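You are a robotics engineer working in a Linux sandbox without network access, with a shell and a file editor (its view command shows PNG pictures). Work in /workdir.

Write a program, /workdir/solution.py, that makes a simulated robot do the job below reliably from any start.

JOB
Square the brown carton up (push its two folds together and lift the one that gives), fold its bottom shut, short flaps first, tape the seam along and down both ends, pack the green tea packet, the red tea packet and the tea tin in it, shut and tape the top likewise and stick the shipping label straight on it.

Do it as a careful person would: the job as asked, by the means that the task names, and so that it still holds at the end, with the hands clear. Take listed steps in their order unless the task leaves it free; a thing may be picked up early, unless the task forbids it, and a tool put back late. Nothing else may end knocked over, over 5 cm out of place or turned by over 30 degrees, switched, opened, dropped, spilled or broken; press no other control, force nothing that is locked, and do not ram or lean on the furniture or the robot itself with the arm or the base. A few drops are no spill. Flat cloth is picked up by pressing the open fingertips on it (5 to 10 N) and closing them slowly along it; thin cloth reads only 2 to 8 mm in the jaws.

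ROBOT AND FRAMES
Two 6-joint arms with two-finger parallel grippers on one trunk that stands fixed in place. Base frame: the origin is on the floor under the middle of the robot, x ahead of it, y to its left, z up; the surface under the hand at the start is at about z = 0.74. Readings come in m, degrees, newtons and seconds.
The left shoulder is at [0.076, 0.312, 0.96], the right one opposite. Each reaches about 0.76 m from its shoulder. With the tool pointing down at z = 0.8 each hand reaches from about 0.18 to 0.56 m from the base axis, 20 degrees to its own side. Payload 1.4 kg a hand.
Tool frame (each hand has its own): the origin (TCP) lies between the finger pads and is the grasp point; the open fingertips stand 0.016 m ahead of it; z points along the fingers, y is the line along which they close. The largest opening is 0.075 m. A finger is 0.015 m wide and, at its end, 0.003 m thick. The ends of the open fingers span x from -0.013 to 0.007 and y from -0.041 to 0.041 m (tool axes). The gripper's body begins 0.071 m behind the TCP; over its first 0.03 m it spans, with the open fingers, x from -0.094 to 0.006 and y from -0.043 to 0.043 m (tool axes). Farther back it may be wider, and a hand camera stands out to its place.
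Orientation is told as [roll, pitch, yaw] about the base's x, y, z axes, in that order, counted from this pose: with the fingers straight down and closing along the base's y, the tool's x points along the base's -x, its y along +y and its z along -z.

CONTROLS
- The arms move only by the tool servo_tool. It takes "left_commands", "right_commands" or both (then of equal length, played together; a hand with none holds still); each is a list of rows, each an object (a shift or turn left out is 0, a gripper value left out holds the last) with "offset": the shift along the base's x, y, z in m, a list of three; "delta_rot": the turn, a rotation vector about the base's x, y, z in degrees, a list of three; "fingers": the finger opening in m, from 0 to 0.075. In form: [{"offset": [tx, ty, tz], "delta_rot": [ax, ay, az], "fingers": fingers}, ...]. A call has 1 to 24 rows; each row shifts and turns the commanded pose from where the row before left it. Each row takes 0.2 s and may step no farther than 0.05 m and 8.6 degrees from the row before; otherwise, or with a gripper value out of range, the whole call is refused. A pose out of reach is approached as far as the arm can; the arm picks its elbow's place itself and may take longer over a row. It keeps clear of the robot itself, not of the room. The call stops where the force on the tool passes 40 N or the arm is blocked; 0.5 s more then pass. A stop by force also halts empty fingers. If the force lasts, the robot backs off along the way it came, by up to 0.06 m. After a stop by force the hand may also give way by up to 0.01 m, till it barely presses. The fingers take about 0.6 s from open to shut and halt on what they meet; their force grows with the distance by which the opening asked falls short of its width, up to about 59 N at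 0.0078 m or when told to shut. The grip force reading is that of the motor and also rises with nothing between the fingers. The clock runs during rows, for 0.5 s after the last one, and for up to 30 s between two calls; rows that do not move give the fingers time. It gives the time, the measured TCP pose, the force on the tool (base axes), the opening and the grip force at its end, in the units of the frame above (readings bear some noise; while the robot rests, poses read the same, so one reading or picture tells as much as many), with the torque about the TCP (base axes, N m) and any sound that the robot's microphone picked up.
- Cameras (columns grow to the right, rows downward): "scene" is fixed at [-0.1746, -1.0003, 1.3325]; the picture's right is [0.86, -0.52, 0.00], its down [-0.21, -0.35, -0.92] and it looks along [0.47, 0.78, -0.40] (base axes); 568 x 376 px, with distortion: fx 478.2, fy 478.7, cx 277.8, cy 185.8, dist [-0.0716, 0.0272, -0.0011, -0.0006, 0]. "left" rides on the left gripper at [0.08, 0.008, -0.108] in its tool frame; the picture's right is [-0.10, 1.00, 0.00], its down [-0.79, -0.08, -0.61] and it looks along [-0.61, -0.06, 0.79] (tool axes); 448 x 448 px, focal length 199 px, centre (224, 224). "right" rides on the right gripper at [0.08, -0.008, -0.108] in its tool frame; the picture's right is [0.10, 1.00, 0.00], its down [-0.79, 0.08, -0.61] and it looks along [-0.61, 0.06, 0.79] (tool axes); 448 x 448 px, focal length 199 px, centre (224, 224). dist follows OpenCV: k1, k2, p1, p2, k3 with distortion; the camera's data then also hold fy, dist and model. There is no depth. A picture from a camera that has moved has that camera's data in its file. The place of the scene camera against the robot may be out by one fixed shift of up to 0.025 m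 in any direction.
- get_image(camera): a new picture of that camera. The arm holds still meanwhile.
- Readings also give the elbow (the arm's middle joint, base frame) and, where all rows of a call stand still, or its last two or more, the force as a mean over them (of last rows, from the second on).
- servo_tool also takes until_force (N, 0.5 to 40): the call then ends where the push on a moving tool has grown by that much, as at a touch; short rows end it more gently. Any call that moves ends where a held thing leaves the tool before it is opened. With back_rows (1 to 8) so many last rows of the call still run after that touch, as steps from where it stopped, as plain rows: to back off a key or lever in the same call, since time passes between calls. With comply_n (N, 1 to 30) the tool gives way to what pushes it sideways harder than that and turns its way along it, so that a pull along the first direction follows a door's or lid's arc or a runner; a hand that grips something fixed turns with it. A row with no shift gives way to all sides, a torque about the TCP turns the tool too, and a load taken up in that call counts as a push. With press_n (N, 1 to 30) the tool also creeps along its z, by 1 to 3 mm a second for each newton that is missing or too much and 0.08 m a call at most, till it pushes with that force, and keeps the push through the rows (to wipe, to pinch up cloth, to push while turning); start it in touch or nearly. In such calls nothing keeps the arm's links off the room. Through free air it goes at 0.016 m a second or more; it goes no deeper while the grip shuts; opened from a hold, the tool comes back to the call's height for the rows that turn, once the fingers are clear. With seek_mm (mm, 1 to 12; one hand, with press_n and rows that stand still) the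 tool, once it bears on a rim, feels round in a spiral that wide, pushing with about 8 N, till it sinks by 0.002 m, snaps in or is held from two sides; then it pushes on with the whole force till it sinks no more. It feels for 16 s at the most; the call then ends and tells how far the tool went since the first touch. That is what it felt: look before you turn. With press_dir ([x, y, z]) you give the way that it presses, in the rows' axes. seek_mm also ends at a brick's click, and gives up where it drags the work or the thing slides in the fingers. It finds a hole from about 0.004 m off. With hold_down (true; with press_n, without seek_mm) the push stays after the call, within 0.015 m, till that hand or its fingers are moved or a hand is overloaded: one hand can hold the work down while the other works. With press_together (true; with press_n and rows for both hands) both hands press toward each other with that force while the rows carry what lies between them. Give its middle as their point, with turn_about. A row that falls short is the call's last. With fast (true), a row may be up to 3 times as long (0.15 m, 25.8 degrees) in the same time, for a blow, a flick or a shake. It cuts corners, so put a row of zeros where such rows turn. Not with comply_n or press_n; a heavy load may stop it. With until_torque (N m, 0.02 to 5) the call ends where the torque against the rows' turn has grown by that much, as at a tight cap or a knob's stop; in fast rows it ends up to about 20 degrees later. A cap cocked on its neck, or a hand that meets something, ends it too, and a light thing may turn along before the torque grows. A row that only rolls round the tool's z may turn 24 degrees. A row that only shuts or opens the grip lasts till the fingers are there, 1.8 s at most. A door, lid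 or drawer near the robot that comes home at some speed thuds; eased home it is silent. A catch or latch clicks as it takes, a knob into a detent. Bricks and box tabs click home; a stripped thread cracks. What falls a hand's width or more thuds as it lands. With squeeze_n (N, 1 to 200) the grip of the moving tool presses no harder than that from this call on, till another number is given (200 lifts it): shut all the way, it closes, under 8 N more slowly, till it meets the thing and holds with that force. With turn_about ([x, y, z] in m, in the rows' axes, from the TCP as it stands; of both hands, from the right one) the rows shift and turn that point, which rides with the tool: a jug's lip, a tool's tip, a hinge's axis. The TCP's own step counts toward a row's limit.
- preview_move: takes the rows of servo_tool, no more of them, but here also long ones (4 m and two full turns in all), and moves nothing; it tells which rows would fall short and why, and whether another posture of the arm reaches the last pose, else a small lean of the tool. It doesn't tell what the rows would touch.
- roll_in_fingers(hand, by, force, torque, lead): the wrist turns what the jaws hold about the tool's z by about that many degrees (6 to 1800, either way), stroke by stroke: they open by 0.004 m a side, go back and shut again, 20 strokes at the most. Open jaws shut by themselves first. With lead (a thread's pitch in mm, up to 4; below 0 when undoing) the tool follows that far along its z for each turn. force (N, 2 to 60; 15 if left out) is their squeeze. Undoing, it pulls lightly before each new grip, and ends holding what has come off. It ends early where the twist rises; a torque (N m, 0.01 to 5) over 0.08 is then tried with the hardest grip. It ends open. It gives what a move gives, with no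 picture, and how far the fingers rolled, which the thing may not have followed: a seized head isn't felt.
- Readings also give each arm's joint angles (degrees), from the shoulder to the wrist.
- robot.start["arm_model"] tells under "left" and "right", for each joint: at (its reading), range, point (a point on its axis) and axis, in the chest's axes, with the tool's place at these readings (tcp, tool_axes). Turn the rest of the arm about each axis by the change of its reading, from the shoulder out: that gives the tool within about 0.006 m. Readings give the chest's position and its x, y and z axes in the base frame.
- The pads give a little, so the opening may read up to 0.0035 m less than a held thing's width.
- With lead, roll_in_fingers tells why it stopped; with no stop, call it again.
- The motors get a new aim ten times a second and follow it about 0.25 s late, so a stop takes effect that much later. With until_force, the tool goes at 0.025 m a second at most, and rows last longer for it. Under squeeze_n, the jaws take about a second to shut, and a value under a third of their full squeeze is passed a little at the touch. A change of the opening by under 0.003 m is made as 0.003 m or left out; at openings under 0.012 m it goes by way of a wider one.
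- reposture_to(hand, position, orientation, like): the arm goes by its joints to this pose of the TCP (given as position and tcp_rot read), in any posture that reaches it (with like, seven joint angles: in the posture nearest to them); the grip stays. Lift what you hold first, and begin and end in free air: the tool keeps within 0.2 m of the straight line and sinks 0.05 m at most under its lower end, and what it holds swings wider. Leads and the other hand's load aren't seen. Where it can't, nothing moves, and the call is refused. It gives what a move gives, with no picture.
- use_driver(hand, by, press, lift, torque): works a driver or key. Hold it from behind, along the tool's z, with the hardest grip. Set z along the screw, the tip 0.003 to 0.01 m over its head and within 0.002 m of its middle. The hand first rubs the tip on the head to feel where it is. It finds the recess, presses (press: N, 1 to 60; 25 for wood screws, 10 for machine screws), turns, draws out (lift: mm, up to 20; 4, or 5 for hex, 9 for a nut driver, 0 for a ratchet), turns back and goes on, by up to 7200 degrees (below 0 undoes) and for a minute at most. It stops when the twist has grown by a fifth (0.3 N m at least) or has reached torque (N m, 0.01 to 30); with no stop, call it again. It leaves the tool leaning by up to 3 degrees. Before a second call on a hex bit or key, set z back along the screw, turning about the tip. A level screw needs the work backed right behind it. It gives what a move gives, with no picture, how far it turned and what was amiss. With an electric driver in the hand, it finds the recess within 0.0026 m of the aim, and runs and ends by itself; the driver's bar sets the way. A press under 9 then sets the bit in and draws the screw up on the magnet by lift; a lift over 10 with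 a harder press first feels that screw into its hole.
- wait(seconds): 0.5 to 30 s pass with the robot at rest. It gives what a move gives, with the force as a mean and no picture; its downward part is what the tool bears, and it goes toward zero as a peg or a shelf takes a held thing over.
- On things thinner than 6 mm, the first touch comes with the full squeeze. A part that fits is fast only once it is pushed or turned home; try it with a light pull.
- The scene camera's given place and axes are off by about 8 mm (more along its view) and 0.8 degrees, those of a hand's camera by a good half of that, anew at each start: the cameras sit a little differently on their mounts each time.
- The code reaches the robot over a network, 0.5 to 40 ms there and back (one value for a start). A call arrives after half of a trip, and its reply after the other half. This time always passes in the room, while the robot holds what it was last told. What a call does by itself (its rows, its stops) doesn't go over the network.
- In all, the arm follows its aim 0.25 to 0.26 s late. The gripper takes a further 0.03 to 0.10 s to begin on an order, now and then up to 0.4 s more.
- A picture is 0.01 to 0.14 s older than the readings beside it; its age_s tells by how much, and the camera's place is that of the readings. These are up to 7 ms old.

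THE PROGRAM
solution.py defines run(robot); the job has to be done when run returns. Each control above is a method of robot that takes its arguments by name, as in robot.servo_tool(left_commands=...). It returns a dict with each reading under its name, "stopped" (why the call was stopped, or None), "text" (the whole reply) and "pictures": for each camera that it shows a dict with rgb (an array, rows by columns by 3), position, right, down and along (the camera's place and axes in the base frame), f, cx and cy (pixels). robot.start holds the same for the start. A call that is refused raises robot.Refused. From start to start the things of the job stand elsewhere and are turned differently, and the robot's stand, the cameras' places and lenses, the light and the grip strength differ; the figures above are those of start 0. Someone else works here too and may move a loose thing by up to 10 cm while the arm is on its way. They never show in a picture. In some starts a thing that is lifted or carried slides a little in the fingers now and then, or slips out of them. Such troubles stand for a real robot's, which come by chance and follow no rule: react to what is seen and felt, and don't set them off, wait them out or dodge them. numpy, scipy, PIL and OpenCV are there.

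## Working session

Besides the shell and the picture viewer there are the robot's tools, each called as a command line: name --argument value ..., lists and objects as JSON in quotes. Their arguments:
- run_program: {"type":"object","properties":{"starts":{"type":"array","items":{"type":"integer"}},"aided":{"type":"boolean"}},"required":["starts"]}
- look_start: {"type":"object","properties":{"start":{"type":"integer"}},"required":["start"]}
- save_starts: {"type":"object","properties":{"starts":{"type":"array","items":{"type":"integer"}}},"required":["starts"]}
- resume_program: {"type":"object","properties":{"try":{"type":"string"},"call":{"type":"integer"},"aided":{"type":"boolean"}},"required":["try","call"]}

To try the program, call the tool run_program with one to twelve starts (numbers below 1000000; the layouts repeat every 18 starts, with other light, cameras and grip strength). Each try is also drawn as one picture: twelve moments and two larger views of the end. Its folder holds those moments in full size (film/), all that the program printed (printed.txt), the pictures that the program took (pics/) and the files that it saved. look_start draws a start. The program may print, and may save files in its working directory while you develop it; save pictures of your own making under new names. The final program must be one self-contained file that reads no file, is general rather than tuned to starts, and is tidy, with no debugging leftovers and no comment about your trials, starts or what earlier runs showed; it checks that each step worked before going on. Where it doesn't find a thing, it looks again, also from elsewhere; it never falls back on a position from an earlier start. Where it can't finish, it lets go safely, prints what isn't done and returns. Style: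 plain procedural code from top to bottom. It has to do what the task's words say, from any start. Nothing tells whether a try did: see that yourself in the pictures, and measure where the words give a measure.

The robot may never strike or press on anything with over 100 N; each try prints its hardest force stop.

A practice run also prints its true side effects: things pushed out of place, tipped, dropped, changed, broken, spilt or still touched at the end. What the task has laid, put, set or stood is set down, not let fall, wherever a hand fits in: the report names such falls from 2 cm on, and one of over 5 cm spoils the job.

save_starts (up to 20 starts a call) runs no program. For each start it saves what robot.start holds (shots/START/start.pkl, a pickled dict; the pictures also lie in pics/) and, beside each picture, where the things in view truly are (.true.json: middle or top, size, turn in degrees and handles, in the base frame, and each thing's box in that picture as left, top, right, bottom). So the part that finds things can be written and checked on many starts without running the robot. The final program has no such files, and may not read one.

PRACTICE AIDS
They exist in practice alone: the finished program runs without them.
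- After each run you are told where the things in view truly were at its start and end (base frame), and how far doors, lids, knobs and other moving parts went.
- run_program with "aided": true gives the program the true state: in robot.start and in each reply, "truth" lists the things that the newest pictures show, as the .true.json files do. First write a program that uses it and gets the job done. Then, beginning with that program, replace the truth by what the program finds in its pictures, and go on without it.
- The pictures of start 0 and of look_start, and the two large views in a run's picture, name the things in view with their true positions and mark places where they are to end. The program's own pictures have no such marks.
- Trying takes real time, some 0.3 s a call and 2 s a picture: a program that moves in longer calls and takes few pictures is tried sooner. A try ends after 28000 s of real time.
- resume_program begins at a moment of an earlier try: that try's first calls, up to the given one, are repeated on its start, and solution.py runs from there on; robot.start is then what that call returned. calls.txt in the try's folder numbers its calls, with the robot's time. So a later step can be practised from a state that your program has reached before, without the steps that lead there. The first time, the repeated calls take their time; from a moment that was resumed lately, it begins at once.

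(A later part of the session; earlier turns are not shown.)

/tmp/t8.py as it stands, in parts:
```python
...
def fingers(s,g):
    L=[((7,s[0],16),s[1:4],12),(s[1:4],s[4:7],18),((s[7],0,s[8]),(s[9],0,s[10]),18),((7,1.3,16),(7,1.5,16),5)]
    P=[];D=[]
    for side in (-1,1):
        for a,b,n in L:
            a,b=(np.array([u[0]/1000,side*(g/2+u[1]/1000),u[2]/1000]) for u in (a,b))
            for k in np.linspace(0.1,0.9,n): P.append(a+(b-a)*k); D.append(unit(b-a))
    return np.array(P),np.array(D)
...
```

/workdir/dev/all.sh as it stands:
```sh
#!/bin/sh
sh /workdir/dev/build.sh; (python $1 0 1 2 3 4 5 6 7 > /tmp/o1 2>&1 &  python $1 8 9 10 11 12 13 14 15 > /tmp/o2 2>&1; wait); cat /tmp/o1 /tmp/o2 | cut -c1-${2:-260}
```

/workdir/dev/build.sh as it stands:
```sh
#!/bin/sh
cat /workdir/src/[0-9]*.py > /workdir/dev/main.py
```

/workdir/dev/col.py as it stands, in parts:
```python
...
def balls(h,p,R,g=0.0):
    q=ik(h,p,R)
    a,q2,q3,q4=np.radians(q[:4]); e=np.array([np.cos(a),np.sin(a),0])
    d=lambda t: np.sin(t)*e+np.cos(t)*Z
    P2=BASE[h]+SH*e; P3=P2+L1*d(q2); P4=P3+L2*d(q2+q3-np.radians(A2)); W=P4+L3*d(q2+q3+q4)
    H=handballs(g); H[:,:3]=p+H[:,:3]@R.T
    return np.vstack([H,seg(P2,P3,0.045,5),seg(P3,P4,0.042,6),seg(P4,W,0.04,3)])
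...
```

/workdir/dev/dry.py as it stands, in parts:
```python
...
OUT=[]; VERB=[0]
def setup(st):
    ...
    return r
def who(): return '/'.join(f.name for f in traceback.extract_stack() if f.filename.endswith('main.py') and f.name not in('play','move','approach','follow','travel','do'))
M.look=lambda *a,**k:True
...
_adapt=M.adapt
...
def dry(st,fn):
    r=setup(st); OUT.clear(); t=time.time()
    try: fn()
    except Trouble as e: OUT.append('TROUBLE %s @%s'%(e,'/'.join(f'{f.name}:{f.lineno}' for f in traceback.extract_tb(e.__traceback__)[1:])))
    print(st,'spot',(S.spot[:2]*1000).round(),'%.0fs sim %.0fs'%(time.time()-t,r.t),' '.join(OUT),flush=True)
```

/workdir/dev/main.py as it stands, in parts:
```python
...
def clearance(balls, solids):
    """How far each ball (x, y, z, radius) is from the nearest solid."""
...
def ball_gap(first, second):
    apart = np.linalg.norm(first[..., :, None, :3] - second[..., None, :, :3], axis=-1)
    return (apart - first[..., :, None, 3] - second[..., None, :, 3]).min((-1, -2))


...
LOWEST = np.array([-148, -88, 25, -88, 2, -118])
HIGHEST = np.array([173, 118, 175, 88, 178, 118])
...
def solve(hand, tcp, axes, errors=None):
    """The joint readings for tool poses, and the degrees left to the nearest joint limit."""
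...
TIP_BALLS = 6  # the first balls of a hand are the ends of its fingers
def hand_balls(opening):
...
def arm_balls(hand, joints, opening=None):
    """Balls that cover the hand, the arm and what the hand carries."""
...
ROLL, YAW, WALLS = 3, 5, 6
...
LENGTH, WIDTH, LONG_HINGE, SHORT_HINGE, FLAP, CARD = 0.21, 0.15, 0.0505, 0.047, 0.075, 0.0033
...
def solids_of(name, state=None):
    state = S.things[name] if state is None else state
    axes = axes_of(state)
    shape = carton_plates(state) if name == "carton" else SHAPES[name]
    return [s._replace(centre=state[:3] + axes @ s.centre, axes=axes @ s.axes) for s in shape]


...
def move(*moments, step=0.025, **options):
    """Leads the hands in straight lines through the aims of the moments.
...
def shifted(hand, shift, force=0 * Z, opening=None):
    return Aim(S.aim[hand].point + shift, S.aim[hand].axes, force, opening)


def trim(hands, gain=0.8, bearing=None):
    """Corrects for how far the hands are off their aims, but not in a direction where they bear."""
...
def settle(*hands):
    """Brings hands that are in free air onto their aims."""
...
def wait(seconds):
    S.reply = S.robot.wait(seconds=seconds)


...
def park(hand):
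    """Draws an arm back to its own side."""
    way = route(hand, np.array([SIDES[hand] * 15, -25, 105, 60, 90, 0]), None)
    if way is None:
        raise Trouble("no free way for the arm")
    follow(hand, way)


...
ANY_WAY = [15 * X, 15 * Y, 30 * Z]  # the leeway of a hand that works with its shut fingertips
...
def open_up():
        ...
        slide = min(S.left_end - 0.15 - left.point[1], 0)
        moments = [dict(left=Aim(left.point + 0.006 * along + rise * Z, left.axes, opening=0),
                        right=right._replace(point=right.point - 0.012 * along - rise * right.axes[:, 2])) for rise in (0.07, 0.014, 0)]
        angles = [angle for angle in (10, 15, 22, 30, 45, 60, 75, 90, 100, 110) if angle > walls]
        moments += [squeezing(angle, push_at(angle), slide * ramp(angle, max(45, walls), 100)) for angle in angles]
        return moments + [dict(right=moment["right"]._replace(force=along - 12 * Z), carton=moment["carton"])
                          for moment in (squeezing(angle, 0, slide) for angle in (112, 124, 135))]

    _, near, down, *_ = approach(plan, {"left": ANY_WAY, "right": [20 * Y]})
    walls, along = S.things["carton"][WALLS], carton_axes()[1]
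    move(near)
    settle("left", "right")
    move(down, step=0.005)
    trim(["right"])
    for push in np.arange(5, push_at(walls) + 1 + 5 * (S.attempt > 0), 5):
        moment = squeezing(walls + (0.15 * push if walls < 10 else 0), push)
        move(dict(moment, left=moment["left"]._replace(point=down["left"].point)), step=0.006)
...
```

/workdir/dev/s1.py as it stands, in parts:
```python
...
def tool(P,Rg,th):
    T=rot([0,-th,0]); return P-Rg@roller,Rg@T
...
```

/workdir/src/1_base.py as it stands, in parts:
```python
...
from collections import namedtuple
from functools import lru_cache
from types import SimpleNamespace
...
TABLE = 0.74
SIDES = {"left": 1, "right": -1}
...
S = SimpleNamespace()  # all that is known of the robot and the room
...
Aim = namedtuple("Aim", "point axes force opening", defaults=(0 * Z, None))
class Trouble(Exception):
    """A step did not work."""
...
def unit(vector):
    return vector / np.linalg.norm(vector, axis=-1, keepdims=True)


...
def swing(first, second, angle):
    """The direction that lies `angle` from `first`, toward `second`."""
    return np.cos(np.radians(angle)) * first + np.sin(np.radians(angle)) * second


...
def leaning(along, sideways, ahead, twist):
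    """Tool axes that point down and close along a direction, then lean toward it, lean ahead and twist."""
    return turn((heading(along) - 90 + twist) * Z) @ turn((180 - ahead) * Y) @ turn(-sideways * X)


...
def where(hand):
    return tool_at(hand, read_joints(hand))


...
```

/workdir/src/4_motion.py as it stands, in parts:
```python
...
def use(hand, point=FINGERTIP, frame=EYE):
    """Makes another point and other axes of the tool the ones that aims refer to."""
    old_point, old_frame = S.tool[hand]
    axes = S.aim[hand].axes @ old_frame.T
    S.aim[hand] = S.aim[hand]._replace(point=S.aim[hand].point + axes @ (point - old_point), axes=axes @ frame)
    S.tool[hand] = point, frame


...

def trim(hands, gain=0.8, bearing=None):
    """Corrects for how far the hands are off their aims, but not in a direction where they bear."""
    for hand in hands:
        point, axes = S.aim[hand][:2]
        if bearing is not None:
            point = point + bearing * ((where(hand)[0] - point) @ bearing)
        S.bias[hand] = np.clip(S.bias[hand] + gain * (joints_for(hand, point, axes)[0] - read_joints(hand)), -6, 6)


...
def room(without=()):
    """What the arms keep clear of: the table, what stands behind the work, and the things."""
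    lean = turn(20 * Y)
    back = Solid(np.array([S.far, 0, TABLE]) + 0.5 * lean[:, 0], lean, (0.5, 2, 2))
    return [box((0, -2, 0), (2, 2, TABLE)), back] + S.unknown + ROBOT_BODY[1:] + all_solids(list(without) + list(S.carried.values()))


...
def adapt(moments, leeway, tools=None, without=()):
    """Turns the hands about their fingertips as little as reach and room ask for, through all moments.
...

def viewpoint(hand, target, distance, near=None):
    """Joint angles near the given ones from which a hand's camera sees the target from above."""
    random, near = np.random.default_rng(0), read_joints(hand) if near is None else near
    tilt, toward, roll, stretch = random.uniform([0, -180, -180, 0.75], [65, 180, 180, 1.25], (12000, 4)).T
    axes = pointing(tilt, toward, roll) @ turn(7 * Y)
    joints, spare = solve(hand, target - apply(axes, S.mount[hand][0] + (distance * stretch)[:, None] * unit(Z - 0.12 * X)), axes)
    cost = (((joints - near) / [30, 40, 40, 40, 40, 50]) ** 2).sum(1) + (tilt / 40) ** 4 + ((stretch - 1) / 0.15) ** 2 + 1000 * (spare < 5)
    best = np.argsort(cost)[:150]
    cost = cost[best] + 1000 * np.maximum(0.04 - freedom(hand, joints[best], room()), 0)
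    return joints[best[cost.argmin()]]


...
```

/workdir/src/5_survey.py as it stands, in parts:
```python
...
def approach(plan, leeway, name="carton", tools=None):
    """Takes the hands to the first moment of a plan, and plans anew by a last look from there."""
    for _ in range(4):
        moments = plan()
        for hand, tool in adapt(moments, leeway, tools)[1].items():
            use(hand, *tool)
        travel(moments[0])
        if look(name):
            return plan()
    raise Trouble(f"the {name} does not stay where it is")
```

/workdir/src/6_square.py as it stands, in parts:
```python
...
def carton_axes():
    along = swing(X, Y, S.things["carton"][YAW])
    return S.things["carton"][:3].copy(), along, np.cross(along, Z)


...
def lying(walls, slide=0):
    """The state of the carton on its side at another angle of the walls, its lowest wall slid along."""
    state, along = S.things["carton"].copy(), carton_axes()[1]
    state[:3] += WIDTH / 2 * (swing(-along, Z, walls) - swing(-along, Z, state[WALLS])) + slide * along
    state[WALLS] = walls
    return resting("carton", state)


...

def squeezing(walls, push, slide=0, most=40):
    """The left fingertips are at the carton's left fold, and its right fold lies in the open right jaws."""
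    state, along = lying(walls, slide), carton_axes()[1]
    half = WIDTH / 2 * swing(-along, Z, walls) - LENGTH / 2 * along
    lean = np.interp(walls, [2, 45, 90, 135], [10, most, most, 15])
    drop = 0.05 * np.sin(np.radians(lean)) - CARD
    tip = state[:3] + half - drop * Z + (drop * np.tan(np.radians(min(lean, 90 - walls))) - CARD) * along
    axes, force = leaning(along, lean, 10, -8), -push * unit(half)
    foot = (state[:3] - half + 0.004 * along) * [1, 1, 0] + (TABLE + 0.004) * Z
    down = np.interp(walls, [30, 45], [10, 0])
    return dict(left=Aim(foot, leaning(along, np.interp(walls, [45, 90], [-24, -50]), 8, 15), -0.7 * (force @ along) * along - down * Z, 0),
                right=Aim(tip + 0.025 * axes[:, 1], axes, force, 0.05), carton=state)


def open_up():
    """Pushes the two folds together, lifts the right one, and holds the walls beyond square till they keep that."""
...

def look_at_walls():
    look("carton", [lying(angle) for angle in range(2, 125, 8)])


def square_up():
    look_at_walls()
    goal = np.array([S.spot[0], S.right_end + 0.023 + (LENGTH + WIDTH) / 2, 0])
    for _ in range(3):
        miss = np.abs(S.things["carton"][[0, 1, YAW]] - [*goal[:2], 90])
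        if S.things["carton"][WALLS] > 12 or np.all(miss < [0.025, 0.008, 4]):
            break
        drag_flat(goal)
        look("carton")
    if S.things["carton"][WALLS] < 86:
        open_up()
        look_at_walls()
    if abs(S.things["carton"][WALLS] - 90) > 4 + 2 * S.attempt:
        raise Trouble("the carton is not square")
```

```bash
cd /workdir; python - <<'EOF'
s=open('src/6_square.py').read()
a=s.index('def squeezing('); b=s.index('def look_at_walls')
new='''def stopping(walls, push, slide=0):
    """The left fingertips stand on the table at the carton's left fold. Also gives its right fold."""
    state, along = lying(walls, slide), carton_axes()[1]
    half = WIDTH / 2 * swing(-along, Z, walls) - LENGTH / 2 * along
    foot = (state[:3] - half + 0.003 * along) * [1, 1, 0] + (TABLE + 0.003) * Z
    lean, down = np.interp(walls, [80, 95], [-35, -50]), np.interp(walls, [60, 80], [10, 2])
    left = Aim(foot, leaning(along, lean, 8, 20), 0.7 * push * (unit(half) @ along) * along - down * Z, 0)
    return dict(left=left, carton=state), state[:3] + half, -push * unit(half)


STOPPING_WAY = [15 * Z @ leaning(Y, -35, 8, 20), 12 * Y @ leaning(Y, -35, 8, 20)]


def squeezing(walls, push, drop):
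    """The shut right fingertips reach below the right fold and push it toward the left one."""
    (moment, fold, force), along = stopping(walls, push), carton_axes()[1]
    lean, drop = walls / 3, drop + 0.0002 * walls
    tip = fold - drop * Z + (drop * np.tan(np.radians(lean - 8)) - 0.003 - CARD * walls / 90) * along
    return dict(moment, right=Aim(tip, leaning(along, lean, 8, -15), force, 0))


def cradling(walls, push, slide=0, most=40):
    """The right fold lies in the open right jaws."""
    (moment, fold, force), along = stopping(walls, push, slide), carton_axes()[1]
    lean = np.interp(walls, [15, 45, 90, 135], [25, most, most, 15])
    drop, axes = 0.05 * np.sin(np.radians(lean)) - CARD, leaning(along, lean, 10, -8)
    tip = fold - drop * Z + (drop * np.tan(np.radians(min(lean, 90 - walls))) - CARD) * along
    return dict(moment, right=Aim(tip + 0.025 * axes[:, 1], axes, force, 0.05))


def push_at(walls):
    return np.interp(walls, [6, 10, 15, 22, 30, 45, 75], [28, 24, 16, 11, 9, 7, 5])


def beside_folds(moment):
    """The moments in which the hands come down beside the two folds."""
    left, right, along = moment["left"], moment["right"], carton_axes()[1]
    return [dict(left=Aim(left.point + 0.006 * along + rise * Z, left.axes, down * Z, 0),
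                 right=right._replace(point=right.point - 0.012 * along - rise * right.axes[:, 2]))
            for rise, down in ((0.07, 0), (0.014, 0), (0, -10))]


def close_in(near, down, moments):
    """Pushes the folds together, harder from moment to moment, and notes how far the carton slides."""
    along = carton_axes()[1]
    move(near)
    settle(*SIDES)
    move(down, step=0.005)
    trim(["right"])
    for moment in moments:
        moment = moment()
        move(dict(moment, left=moment["left"]._replace(point=down["left"].point)), step=0.006)
        trim(["right"], 0.7, along)
        advance = (where("right")[0] - moment["right"].point) @ along
        if advance > 0.025:
            raise Trouble("the fingers slipped over the fold")
        S.things["carton"][:3] += advance * along


def break_open():
    """Pushes the two folds together and lifts the right one, so that the carton stays a little open."""
    walls = S.things["carton"][WALLS] if S.things["carton"][WALLS] > 5 else 2
    drop = min(WIDTH * np.sin(np.radians(walls)) + 0.001, 0.015)

    def plan():
        return beside_folds(squeezing(walls, 0, drop)) + [squeezing(angle, push_at(angle), drop) for angle in (10, 15, 22, 30, 45, 60, 72, 82) if angle > walls]

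    _, near, down, *_ = approach(plan, {"left": STOPPING_WAY, "right": [20 * Y, 30 * Z]})
    close_in(near, down, [partial(squeezing, walls + 0.15 * push, push, drop) for push in np.linspace(0, push_at(walls) + 3 * S.attempt, 7)[1:]])
    for moment in plan()[3:]:
        move(moment, step=0.012)
        if (moment["right"].point - where("right")[0]) @ carton_axes()[1] > 0.025:
            break
    move(*[dict(right=squeezing(angle, 0, 0.02)["right"], carton=lying(angle)) for angle in (70, 55, 40, 25, 15) if angle < moment["carton"][WALLS]], step=0.015)
    move(dict(left=shifted("left", 0.006 * Y + 0.004 * Z), right=shifted("right", -0.025 * Y)))
    move(dict(left=shifted("left", 0.06 * Z), right=shifted("right", 0.08 * Z)))


def crease():
    """Raises the walls beyond square and holds them there, so that they spring back to square."""
    walls = S.things["carton"][WALLS]

    def plan():
        along = carton_axes()[1]
        slide = min(S.left_end - 0.15 - cradling(walls, 0)["left"].point[1], 0)
        stages = [(angle, 0) for angle in (22, 30, 45, 60, 72, 82) if angle > walls] + [(90, slide / 2), (95, slide), (102, slide), (110, slide)]
        moments = beside_folds(cradling(walls, 0)) + [cradling(angle, push_at(angle), way) for angle, way in stages]
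        return moments + [dict(right=moment["right"]._replace(force=along - 12 * Z), carton=moment["carton"])
                          for moment in (cradling(angle, 0, slide) for angle in (112, 124, 135))]

    _, near, down, *_ = approach(plan, {"left": STOPPING_WAY, "right": [20 * Y]})
    along = carton_axes()[1]
    close_in(near, down, [partial(cradling, walls, push) for push in (3, 6)])
    *rise, lean, on, over = plan()[3:]
    for moment in rise:
        move(moment, step=0.012)
        trim(["right"], 0.7, swing(-along, Z, moment["carton"][WALLS]))
    move(lean)
    move(dict(left=shifted("left", 0.01 * along + 0.003 * Z)))
    move(dict(left=shifted("left", 0.09 * along + 0.12 * Z)))
    for moment in (on, over, over):
        move(moment, step=0.012)
        trim(["right"], 0.7, swing(-along, Z, moment["carton"][WALLS]))
    wait(25)
    wait(25)
    S.bias["right"] *= 0.5
    move(*[dict(right=cradling(angle, 0, most=15)["right"]._replace(force=-3 * Z), carton=lying(angle)) for angle in (125, 115, 105, 92)], step=0.008)
    move(dict(right=shifted("right", 0.025 * Z - 0.015 * along), carton=lying(90)))
    park("right")
    wait(8)


'''
s=s[:a]+new+s[b:]
s=s.replace('''    if S.things["carton"][WALLS] < 86:
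        open_up()
        look_at_walls()
''','''    for _ in range(2):
        if S.things["carton"][WALLS] < 15:
            break_open()
            look_at_walls()
    if 15 <= S.things["carton"][WALLS] < 86:
        crease()
        look_at_walls()
''')
open('src/6_square.py','w').write(s)
b=open('src/1_base.py').read().replace('from functools import lru_cache','from functools import lru_cache, partial'); open('src/1_base.py','w').write(b)
EOF
cat > /tmp/d1.py <<'EOF'
import sys; sys.path.insert(0,'/workdir/dev')
from dry import *
for st in map(int,sys.argv[1:]): dry(st,square_up)
EOF
sh dev/all.sh /tmp/d1.py; ls runs/048_start0 runs/048_start4 runs/048_start9 | grep state
```

```text
0 spot [ 420. -160.] 4s sim 130s break_open:c5 break_open:l[sp44 room-2 arm352] crease:c54 close_in:l[sp37 room-4 arm323] settle:l[sp41 room-0 arm323]
1 spot [ 420. -232.] 4s sim 131s crease:c12
2 spot [ 420. -160.] 4s sim 131s break_open:c4 break_open:l[sp52 room1 arm334] crease:c63 close_in:l[sp60 room-1 arm319] crease:l[sp60 room-1 arm297]
3 spot [ 420. -221.] 4s sim 130s break_open:l[sp58 room-3 arm317] crease:c17
4 spot [ 480. -332.] 2s sim 42s break_open:c19 break_open:l[sp14 room0 arm266] TROUBLE the right hand cannot reach @square_up:1258/break_open:1206/move:716
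5 spot [ 420. -160.] 4s sim 134s break_open:c118 close_in:l[sp44 room-2 arm311] break_open:l[sp44 room-9 arm298] crease:c117 close_in:l[sp16 room-3 arm323] settle:l[sp20 room0 arm325] close_in:l[sp21 room-2 arm320] crease:l[sp21 room-1 arm297]
6 spot [ 420. -281.] 4s sim 133s break_open:c3 break_open:l[sp37 room-1 arm248] crease:c46 close_in:l[sp61 room-2 arm301] crease:l[sp57 room-6 arm221]
7 spot [ 370. -176.] 3s sim 130s 
8 spot [ 420. -160.] 4s sim 130s break_open:c5 break_open:l[sp51 room-0 arm334] crease:c75 close_in:l[sp34 room-2 arm320] crease:l[sp35 room-1 arm297]
9 spot [ 425. -264.] 4s sim 133s break_open:c8 break_open:l[sp16 room-2 arm332] crease:c231 close_in:l[sp41 room-8 arm324] settle:l[sp42 room-6 arm324] close_in:l[sp42 room-11 arm319] crease:l[sp40 room-7 arm296]
10 spot [ 412. -201.] 4s sim 132s break_open:c3 break_open:l[sp61 room-1 arm329] crease:c40 close_in:l[sp46 room-0 arm303] crease:l[sp40 room-3 arm211]
11 spot [ 424. -183.] 4s sim 134s break_open:c9 break_open:l[sp15 room-0 arm329] crease:c135 close_in:l[sp43 room-4 arm306] crease:l[sp43 room-2 arm295]
12 spot [ 420. -230.] 3s sim 129s 
13 spot [ 382. -226.] 3s sim 130s 
14 spot [ 439. -196.] 4s sim 134s break_open:c79 close_in:l[sp43 room-2 arm288] break_open:l[sp43 room-5 arm278] crease:c162 close_in:l[sp43 room-0 arm298] settle:l[sp43 room-0 arm312] close_in:l[sp43 room-9 arm312] crease:l[sp43 room-6 arm294]
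15 spot [ 420. -178.] 4s sim 130s break_open:l[sp58 room1 arm246] crease:c15 close_in:l[sp58 room0 arm319]
state_240.8_111_2.pkl
state_93.6_44_1.pkl
state_92.1_44_1.pkl
state_91.8_44_1.pkl
```

```bash
cd /workdir; python - <<'EOF'
s=open('src/6_square.py').read()
s=s.replace("np.interp(walls, [80, 95], [-35, -50]), np.interp(walls, [60, 80], [10, 2])","np.interp(walls, [82, 110], [-26, -50]), np.interp(walls, [60, 80], [10, 2])")
s=s.replace("STOPPING_WAY = [15 * Z @ leaning(Y, -35, 8, 20), 12 * Y @ leaning(Y, -35, 8, 20)]\n\n\n","")
s=s.replace('''{"left": STOPPING_WAY, "right": [20 * Y, 30 * Z]}''','''{"left": [6 * X, 12 * Y, 15 * Z], "right": [20 * Y, 30 * Z]}''')
s=s.replace('''{"left": STOPPING_WAY, "right": [20 * Y]}''','''{"left": ANY_WAY, "right": [20 * Y]}''')
s=s.replace("(22, 30, 45, 60, 72, 82) if angle > walls] + [(90, slide / 2), (95, slide), (102, slide), (110, slide)]","(22, 30, 45, 60, 75) if angle > walls] + [(80, slide / 2)] + [(angle, slide) for angle in (85, 95, 102, 110)]")
open('src/6_square.py','w').write(s)
EOF
sh dev/all.sh /tmp/d1.py; sed -n 1200,1208p dev/main.py | cut -c1-150
```

```text
0 spot [ 420. -160.] 3s sim 131s crease:c16
1 spot [ 420. -232.] 3s sim 131s 
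2 spot [ 420. -160.] 4s sim 131s crease:c8 crease:l[sp47 room0 arm176]
3 spot [ 420. -221.] 1s sim 130s 
4 spot [ 480. -332.] 2s sim 42s TROUBLE the right hand cannot reach @square_up:1255/break_open:1203/move:716
5 spot [ 420. -160.] 4s sim 132s crease:c49
6 spot [ 420. -281.] 2s sim 132s 
7 spot [ 370. -176.] 1s sim 130s 
8 spot [ 420. -160.] 3s sim 130s crease:c5
9 spot [ 425. -264.] 4s sim 133s 
10 spot [ 412. -201.] 3s sim 131s 
11 spot [ 424. -183.] 3s sim 131s crease:c14
12 spot [ 420. -230.] 1s sim 130s 
13 spot [ 382. -226.] 1s sim 130s 
14 spot [ 439. -196.] 4s sim 133s crease:c35
15 spot [ 420. -178.] 3s sim 130s 
            break
    move(*[dict(right=squeezing(angle, 0, 0.02)["right"], carton=lying(angle)) for angle in (70, 55, 40, 25, 15) if angle < moment["carton"][WALLS]], 
    move(dict(left=shifted("left", 0.006 * Y + 0.004 * Z), right=shifted("right", -0.025 * Y)))
    move(dict(left=shifted("left", 0.06 * Z), right=shifted("right", 0.08 * Z)))


def crease():
    """Raises the walls beyond square and holds them there, so that they spring back to square."""
    walls = S.things["carton"][WALLS]
```

```bash
cd /workdir; cat >> dev/dry.py <<'EOF'
def explain(moments,tools):
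    out=[]
    for k,m in enumerate(moments):
        cs=solids_of('carton',m.get('carton')); balls={}
        for h in SIDES:
            if h in m and h in tools:
                p,f=tools[h]; ax=m[h].axes@f.T; j,sp=solve(h,m[h].point-ax@p,ax)
                op=[mm[h].opening for mm in moments[:k+1] if h in mm and mm[h].opening is not None]
                b=balls[h]=arm_balls(h,j,op[-1] if op else None); n=len(hand_balls(0)); o=[]
                if sp<5: o.append('sp%.0f(j%d)'%(sp,np.argmin(np.minimum(j-LOWEST,HIGHEST-j))))
                names={**{n_:solids_of(n_) for n_ in S.things if n_!='carton' and n_ not in S.carried.values()},'carton':cs,'room':room(list(S.things))}
                for nm,so in names.items():
                    g=clearance(b[TIP_BALLS:n],so); g2=clearance(b[-11:],so).min()-0.01
                    if g.min()<0.004: o.append('%s%.0f(b%d)'%(nm[:6],g.min()*1000,g.argmin()+TIP_BALLS))
                    if g2<0.004: o.append('arm-%s%.0f'%(nm[:6],g2*1000))
                if len(balls)==2 and ball_gap(*balls.values())<0.003: o.append('hands%.0f'%(1000*ball_gap(*balls.values())))
                if o: out.append('%d%s:%s'%(k,h[0],','.join(o)))
    return ' '.join(out)
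def adapt3(moments,*a,**k):
    r=_adapt(moments,*a,**k)
    if r[0]>3 or VERB[0]: OUT.append('%s:c%.0f{%s}'%(who().split('/')[-1],r[0],explain(moments,r[1]) if r[0]>6 else ''))
    return r
M.adapt=adapt3
EOF
python - <<'EOF'
s=open('/workdir/src/6_square.py').read()
old=s[s.index('    def plan():\n        return beside_folds(squeezing'):s.index('def crease')]
new='''    def plan():
        return beside_folds(squeezing(walls, 0, drop)) + [squeezing(angle, push_at(angle), drop) for angle in (10, 15, 22, 30, 45, 60, 72, 82) if angle > walls]

    _, near, down, *_ = approach(plan, {"left": [6 * X, 12 * Y, 15 * Z], "right": [20 * Y, 30 * Z]})
    close_in(near, down, [partial(squeezing, walls + 0.15 * push, push, drop) for push in np.linspace(0, push_at(walls) + 3 * S.attempt, 7)[1:]])
    for moment in plan()[3:]:
        move(moment, step=0.012)
        if (moment["right"].point - where("right")[0]) @ carton_axes()[1] > 0.025:
            break
    move(*[dict(right=squeezing(angle, 0, 0.02)["right"], carton=lying(angle)) for angle in (70, 55, 40, 25, 15) if angle < moment["carton"][WALLS]], step=0.015)
    move(dict(left=shifted("left", 0.006 * Y + 0.004 * Z), right=shifted("right", -0.025 * Y)))
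    withdraw(SIDES, 0.07)


'''
s=s.replace(old,new); open('/workdir/src/6_square.py','w').write(s)
m=open('/workdir/src/4_motion.py').read()
m=m.replace('''def trim(hands''','''def withdraw(hands, length):
    """Draws hands back along their fingers."""
    move({hand: shifted(hand, -length * S.aim[hand].axes @ S.tool[hand][1][2]) for hand in hands})


def trim(hands''')
open('/workdir/src/4_motion.py','w').write(m)
EOF
sh dev/all.sh /tmp/d1.py 330
```

```text
0 spot [ 420. -160.] 3s sim 131s crease:c16{2l:red te2(b7) 12l:carton1(b14)}
1 spot [ 420. -232.] 3s sim 131s 
2 spot [ 420. -160.] 4s sim 131s crease:c8{2l:feeder4(b11) 12l:carton3(b10)} crease:l[sp47 room0 arm176]
3 spot [ 420. -221.] 1s sim 130s 
4 spot [ 480. -332.] 4s sim 58s crease:c273{1l:red te3(b7) 2l:red te-7(b9) 3l:red te-4(b9) 4l:red te-4(b9) 5l:red te-4(b9) 6l:red te-4(b9) 7l:red te-4(b9) 9l:sp-16(j2) 12l:room-4(b21)} close_in:l[sp50 room-6 arm267] crease:l[sp47 room-5 arm270] TROUBLE the left hand cannot reach @square_up:1263/crease:1228/move:716
5 spot [ 420. -160.] 4s sim 132s crease:c49{2l:red te1(b7) 3l:red te2(b7) 4l:red te2(b7) 5l:red te2(b7) 6l:red te2(b7) 7l:red te2(b7) 11l:carton3(b14) 12l:carton-1(b14)}
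6 spot [ 420. -281.] 2s sim 131s 
7 spot [ 370. -176.] 1s sim 130s 
8 spot [ 420. -160.] 3s sim 130s crease:c5{}
9 spot [ 425. -264.] 4s sim 133s 
10 spot [ 412. -201.] 3s sim 131s 
11 spot [ 424. -183.] 3s sim 131s crease:c14{2l:red te1(b7) 12l:carton2(b14)}
12 spot [ 420. -230.] 1s sim 130s 
13 spot [ 382. -226.] 1s sim 130s 
14 spot [ 439. -196.] 4s sim 133s crease:c35{2l:red te1(b7) 3l:red te3(b7) 4l:red te3(b7) 5l:red te3(b7) 6l:red te3(b7) 7l:red te3(b7) 11l:carton2(b14) 12l:carton-1(b14)}
15 spot [ 420. -178.] 3s sim 129s 
```

```bash
cd /workdir; cat > /tmp/p.py <<'EOF'
import sys; sys.path.insert(0,'/workdir/dev')
from dry import *
for st in range(16):
    setup(st); T=S.things
    f=lambda n:'(%.0f %.0f %.0f)'%(T[n][0]*1000,T[n][1]*1000,T[n][5])
    print(st,'near %.0f far %.0f R %.0f L %.0f'%tuple(1000*np.array([S.near,S.far,S.right_end,S.left_end])),'cart',f('carton'),'g',f('green tea packet'),'r',f('red tea packet'),'t',f('tea tin'),'feed',f('feeder'),'gun',f('tape gun'),'gb',f('gun board'))
EOF
python /tmp/p.py
```

```text
0 near 305 far 685 R -385 L 49 cart (422 -215 89) g (374 246 -1) r (370 84 -1) t (372 165 -5) feed (542 161 -1) gun (639 -534 9) gb (492 -508 8)
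1 near 265 far 632 R -496 L -52 cart (446 -271 103) g (352 143 -1) r (349 -19 -1) t (351 62 -1) feed (519 60 -1) gun (574 -650 -1) gb (433 -601 -2)
2 near 281 far 634 R -381 L 52 cart (426 -163 105) g (354 244 -1) r (352 82 -0) t (353 163 0) feed (522 162 -0) gun (589 -540 -2) gb (450 -488 -2)
3 near 272 far 632 R -484 L -41 cart (404 -269 99) g (338 151 0) r (340 -12 1) t (340 69 8) feed (509 71 0) gun (589 -633 5) gb (444 -597 5)
4 near 405 far 775 R -601 L -152 cart (527 -356 78) g (471 42 3) r (480 -120 3) t (476 -39 4) feed (646 -30 3) gun (735 -748 1) gb (593 -704 1)
5 near 318 far 694 R -388 L 42 cart (506 -192 97) g (383 233 -0) r (383 71 0) t (383 152 3) feed (553 152 0) gun (652 -536 4) gb (508 -498 4)
6 near 258 far 624 R -535 L -101 cart (375 -326 81) g (323 91 2) r (327 -71 1) t (326 10 2) feed (495 14 2) gun (581 -687 -1) gb (443 -637 -1)
7 near 217 far 570 R -450 L 4 cart (393 -217 72) g (289 196 -0) r (289 34 0) t (289 115 4) feed (459 115 -0) gun (526 -595 2) gb (383 -551 0)
8 near 322 far 680 R -401 L 42 cart (431 -210 84) g (399 238 -1) r (396 76 -1) t (398 157 0) feed (567 154 -1) gun (633 -548 2) gb (490 -506 2)
9 near 350 far 733 R -485 L -84 cart (508 -295 95) g (616 -45 -8) r (640 116 -8) t (628 35 0) feed (460 59 172) gun (689 -632 8) gb (542 -604 7)
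10 near 246 far 612 R -450 L -21 cart (426 -225 74) g (325 189 -4) r (313 27 -4) t (319 108 -10) feed (488 96 -4) gun (561 -621 -5) gb (424 -563 -5)
11 near 349 far 730 R -443 L -3 cart (508 -214 96) g (416 191 3) r (422 28 2) t (419 109 5) feed (588 116 3) gun (686 -601 -2) gb (546 -549 -2)
12 near 246 far 634 R -492 L -50 cart (448 -278 96) g (313 145 3) r (324 -17 4) t (318 63 0) feed (488 75 4) gun (595 -639 1) gb (454 -593 0)
13 near 232 far 582 R -504 L -46 cart (379 -270 90) g (302 147 -1) r (301 -16 -0) t (302 65 0) feed (471 65 -0) gun (539 -652 -0) gb (398 -605 0)
14 near 364 far 721 R -440 L -16 cart (532 -217 93) g (440 185 -2) r (435 22 -2) t (438 103 5) feed (607 97 -2) gun (674 -601 -2) gb (534 -549 -3)
15 near 249 far 635 R -443 L 2 cart (430 -240 101) g (316 196 -1) r (315 33 -0) t (316 114 7) feed (485 113 -1) gun (592 -589 6) gb (447 -556 5)
```

```bash
cd /workdir; python - <<'EOF'
s=open('/workdir/src/6_square.py').read()
old=s[s.index('def crease'):s.index('def look_at_walls')]
new='''def crease():
    """Raises the walls beyond square and holds them there, so that they spring back to square."""
    walls = S.things["carton"][WALLS]

    def plan():
        return beside_folds(cradling(walls, 0)) + [cradling(angle, push_at(angle)) for angle in (22, 30, 45, 60, 75, 86) if walls < angle < max(76, walls + 12)]

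    def bearing_down(angle, press):
        moment = cradling(angle, 0)
        return dict(right=moment["right"]._replace(force=along - press * Z), carton=moment["carton"])

    _, near, down, *_ = approach(plan, {"left": ANY_WAY, "right": [20 * Y]})
    along = carton_axes()[1]
    close_in(near, down, [partial(cradling, walls, push) for push in (3, 6)])
    for moment in plan()[3:]:
        move(moment, step=0.012)
        trim(["right"], 0.7, swing(-along, Z, moment["carton"][WALLS]))
    slide = min(S.left_end - 0.11 - S.aim["left"].point[1], 0)
    moments = [cradling(angle, 5, slide) for angle in (87, 94, 100)]
    turn_hands(moments, {"left": ANY_WAY, "right": [20 * Y]})
    for moment in moments + [bearing_down(100, 20)._replace() if False else None][:0]:
        move(moment, step=0.012)
        trim(["right"], 0.7, swing(-along, Z, moment["carton"][WALLS]))
    move(bearing_down(101, 20))
    move(dict(left=shifted("left", 0.01 * along + 0.003 * Z)))
    withdraw(["left"], 0.05)
    park("left")
    for angle, press in ((112, 16), (124, 12), (135, 12), (135, 12)):
        move(bearing_down(angle, press), step=0.012)
        trim(["right"], 0.7, swing(-along, Z, angle))
    wait(25)
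    wait(25)
    S.bias["right"] *= 0.5
    move(*[dict(right=cradling(angle, 0, most=15)["right"]._replace(force=-3 * Z), carton=lying(angle)) for angle in (125, 115, 105, 92)], step=0.008)
    move(dict(right=shifted("right", 0.025 * Z - 0.015 * along), carton=lying(90)))
    park("right")
    wait(8)


'''.replace(' + [bearing_down(100, 20)._replace() if False else None][:0]','')
s=s.replace(old,new).replace("np.interp(walls, [82, 110], [-26, -50])","np.interp(walls, [75, 87], [-26, -42])"); open('/workdir/src/6_square.py','w').write(s)
m=open('/workdir/src/5_survey.py').read()
m=m.replace('''        for hand, tool in adapt(moments, leeway, tools)[1].items():
            use(hand, *tool)
''','''        turn_hands(moments, leeway, tools)
''')
open('/workdir/src/5_survey.py','w').write(m)
m=open('/workdir/src/4_motion.py').read()
m=m.replace('''def viewpoint(''','''def turn_hands(moments, leeway, tools=None):
    for hand, tool in adapt(moments, leeway, tools)[1].items():
        use(hand, *tool)


def viewpoint(''')
open('/workdir/src/4_motion.py','w').write(m)
d=open('/workdir/dev/dry.py').read().replace("'travel','do'","'travel','do','turn_hands'"); open('/workdir/dev/dry.py','w').write(d)
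EOF
sh dev/all.sh /tmp/d1.py 330
```

```text
0 spot [ 420. -160.] 3s sim 134s break_open:l[sp63 room-3 arm234]
1 spot [ 420. -232.] 1s sim 134s break_open:l[sp53 room0 arm301]
2 spot [ 420. -160.] 3s sim 134s break_open:l[sp62 room-2 arm228]
3 spot [ 420. -221.] 1s sim 134s break_open:l[sp57 room1 arm245]
4 spot [ 480. -332.] 4s sim 141s break_open:c5{} withdraw:r[sp-1 room85 arm208] crease:r[sp-0 room124 arm222]
5 spot [ 420. -160.] 3s sim 136s break_open:c4{} break_open:l[sp65 room-1 arm222]
6 spot [ 420. -281.] 1s sim 136s break_open:l[sp49 room-2 arm245]
7 spot [ 370. -176.] 0s sim 134s 
8 spot [ 420. -160.] 2s sim 134s break_open:l[sp64 room1 arm239]
9 spot [ 425. -264.] 2s sim 136s break_open:l[sp66 room-1 arm314]
10 spot [ 412. -201.] 1s sim 134s break_open:l[sp54 room-3 arm243]
11 spot [ 424. -183.] 3s sim 135s break_open:l[sp67 room-2 arm235]
12 spot [ 420. -230.] 0s sim 133s break_open:l[sp54 room-1 arm302]
13 spot [ 382. -226.] 0s sim 134s 
14 spot [ 439. -196.] 3s sim 137s break_open:l[sp60 room-2 arm227]
15 spot [ 420. -178.] 1s sim 133s break_open:l[sp62 room0 arm332]
```

```bash
cd /workdir; sed -i 's/np.interp(walls, \[75, 87\], \[-26, -42\])/np.interp(walls, [82, 87], [-26, -42])/' src/6_square.py; sh dev/all.sh /tmp/d1.py 330 | awk 'NF>7'; ls runs/04[89]_*/ | grep -c state; ls runs/04[89]_*/state*
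```

```text
0 spot [ 420. -160.] 2s sim 134s 
1 spot [ 420. -232.] 1s sim 134s 
2 spot [ 420. -160.] 3s sim 134s 
3 spot [ 420. -221.] 1s sim 134s 
4 spot [ 480. -332.] 4s sim 140s 
5 spot [ 420. -160.] 3s sim 136s 
6 spot [ 420. -281.] 1s sim 135s 
7 spot [ 370. -176.] 0s sim 134s 
8 spot [ 420. -160.] 1s sim 133s 
9 spot [ 425. -264.] 2s sim 136s 
10 spot [ 412. -201.] 1s sim 134s 
11 spot [ 424. -183.] 2s sim 135s 
12 spot [ 420. -230.] 0s sim 133s 
13 spot [ 382. -226.] 0s sim 133s 
14 spot [ 439. -196.] 3s sim 136s 
15 spot [ 420. -178.] 1s sim 133s 
11
runs/048_start0/state_240.8_111_2.pkl
runs/048_start0/state_93.6_44_1.pkl
runs/048_start16/state_93.2_44_1.pkl
runs/048_start4/state_92.1_44_1.pkl
runs/048_start5/state_93.7_44_1.pkl
runs/048_start7/state_93.2_44_1.pkl
runs/048_start9/state_91.8_44_1.pkl
runs/049_start0/state_94.1_44_1.pkl
runs/049_start16/state_94.2_44_1.pkl
runs/049_start4/state_92.5_44_1.pkl
runs/049_start7/state_94.5_44_1.pkl
```

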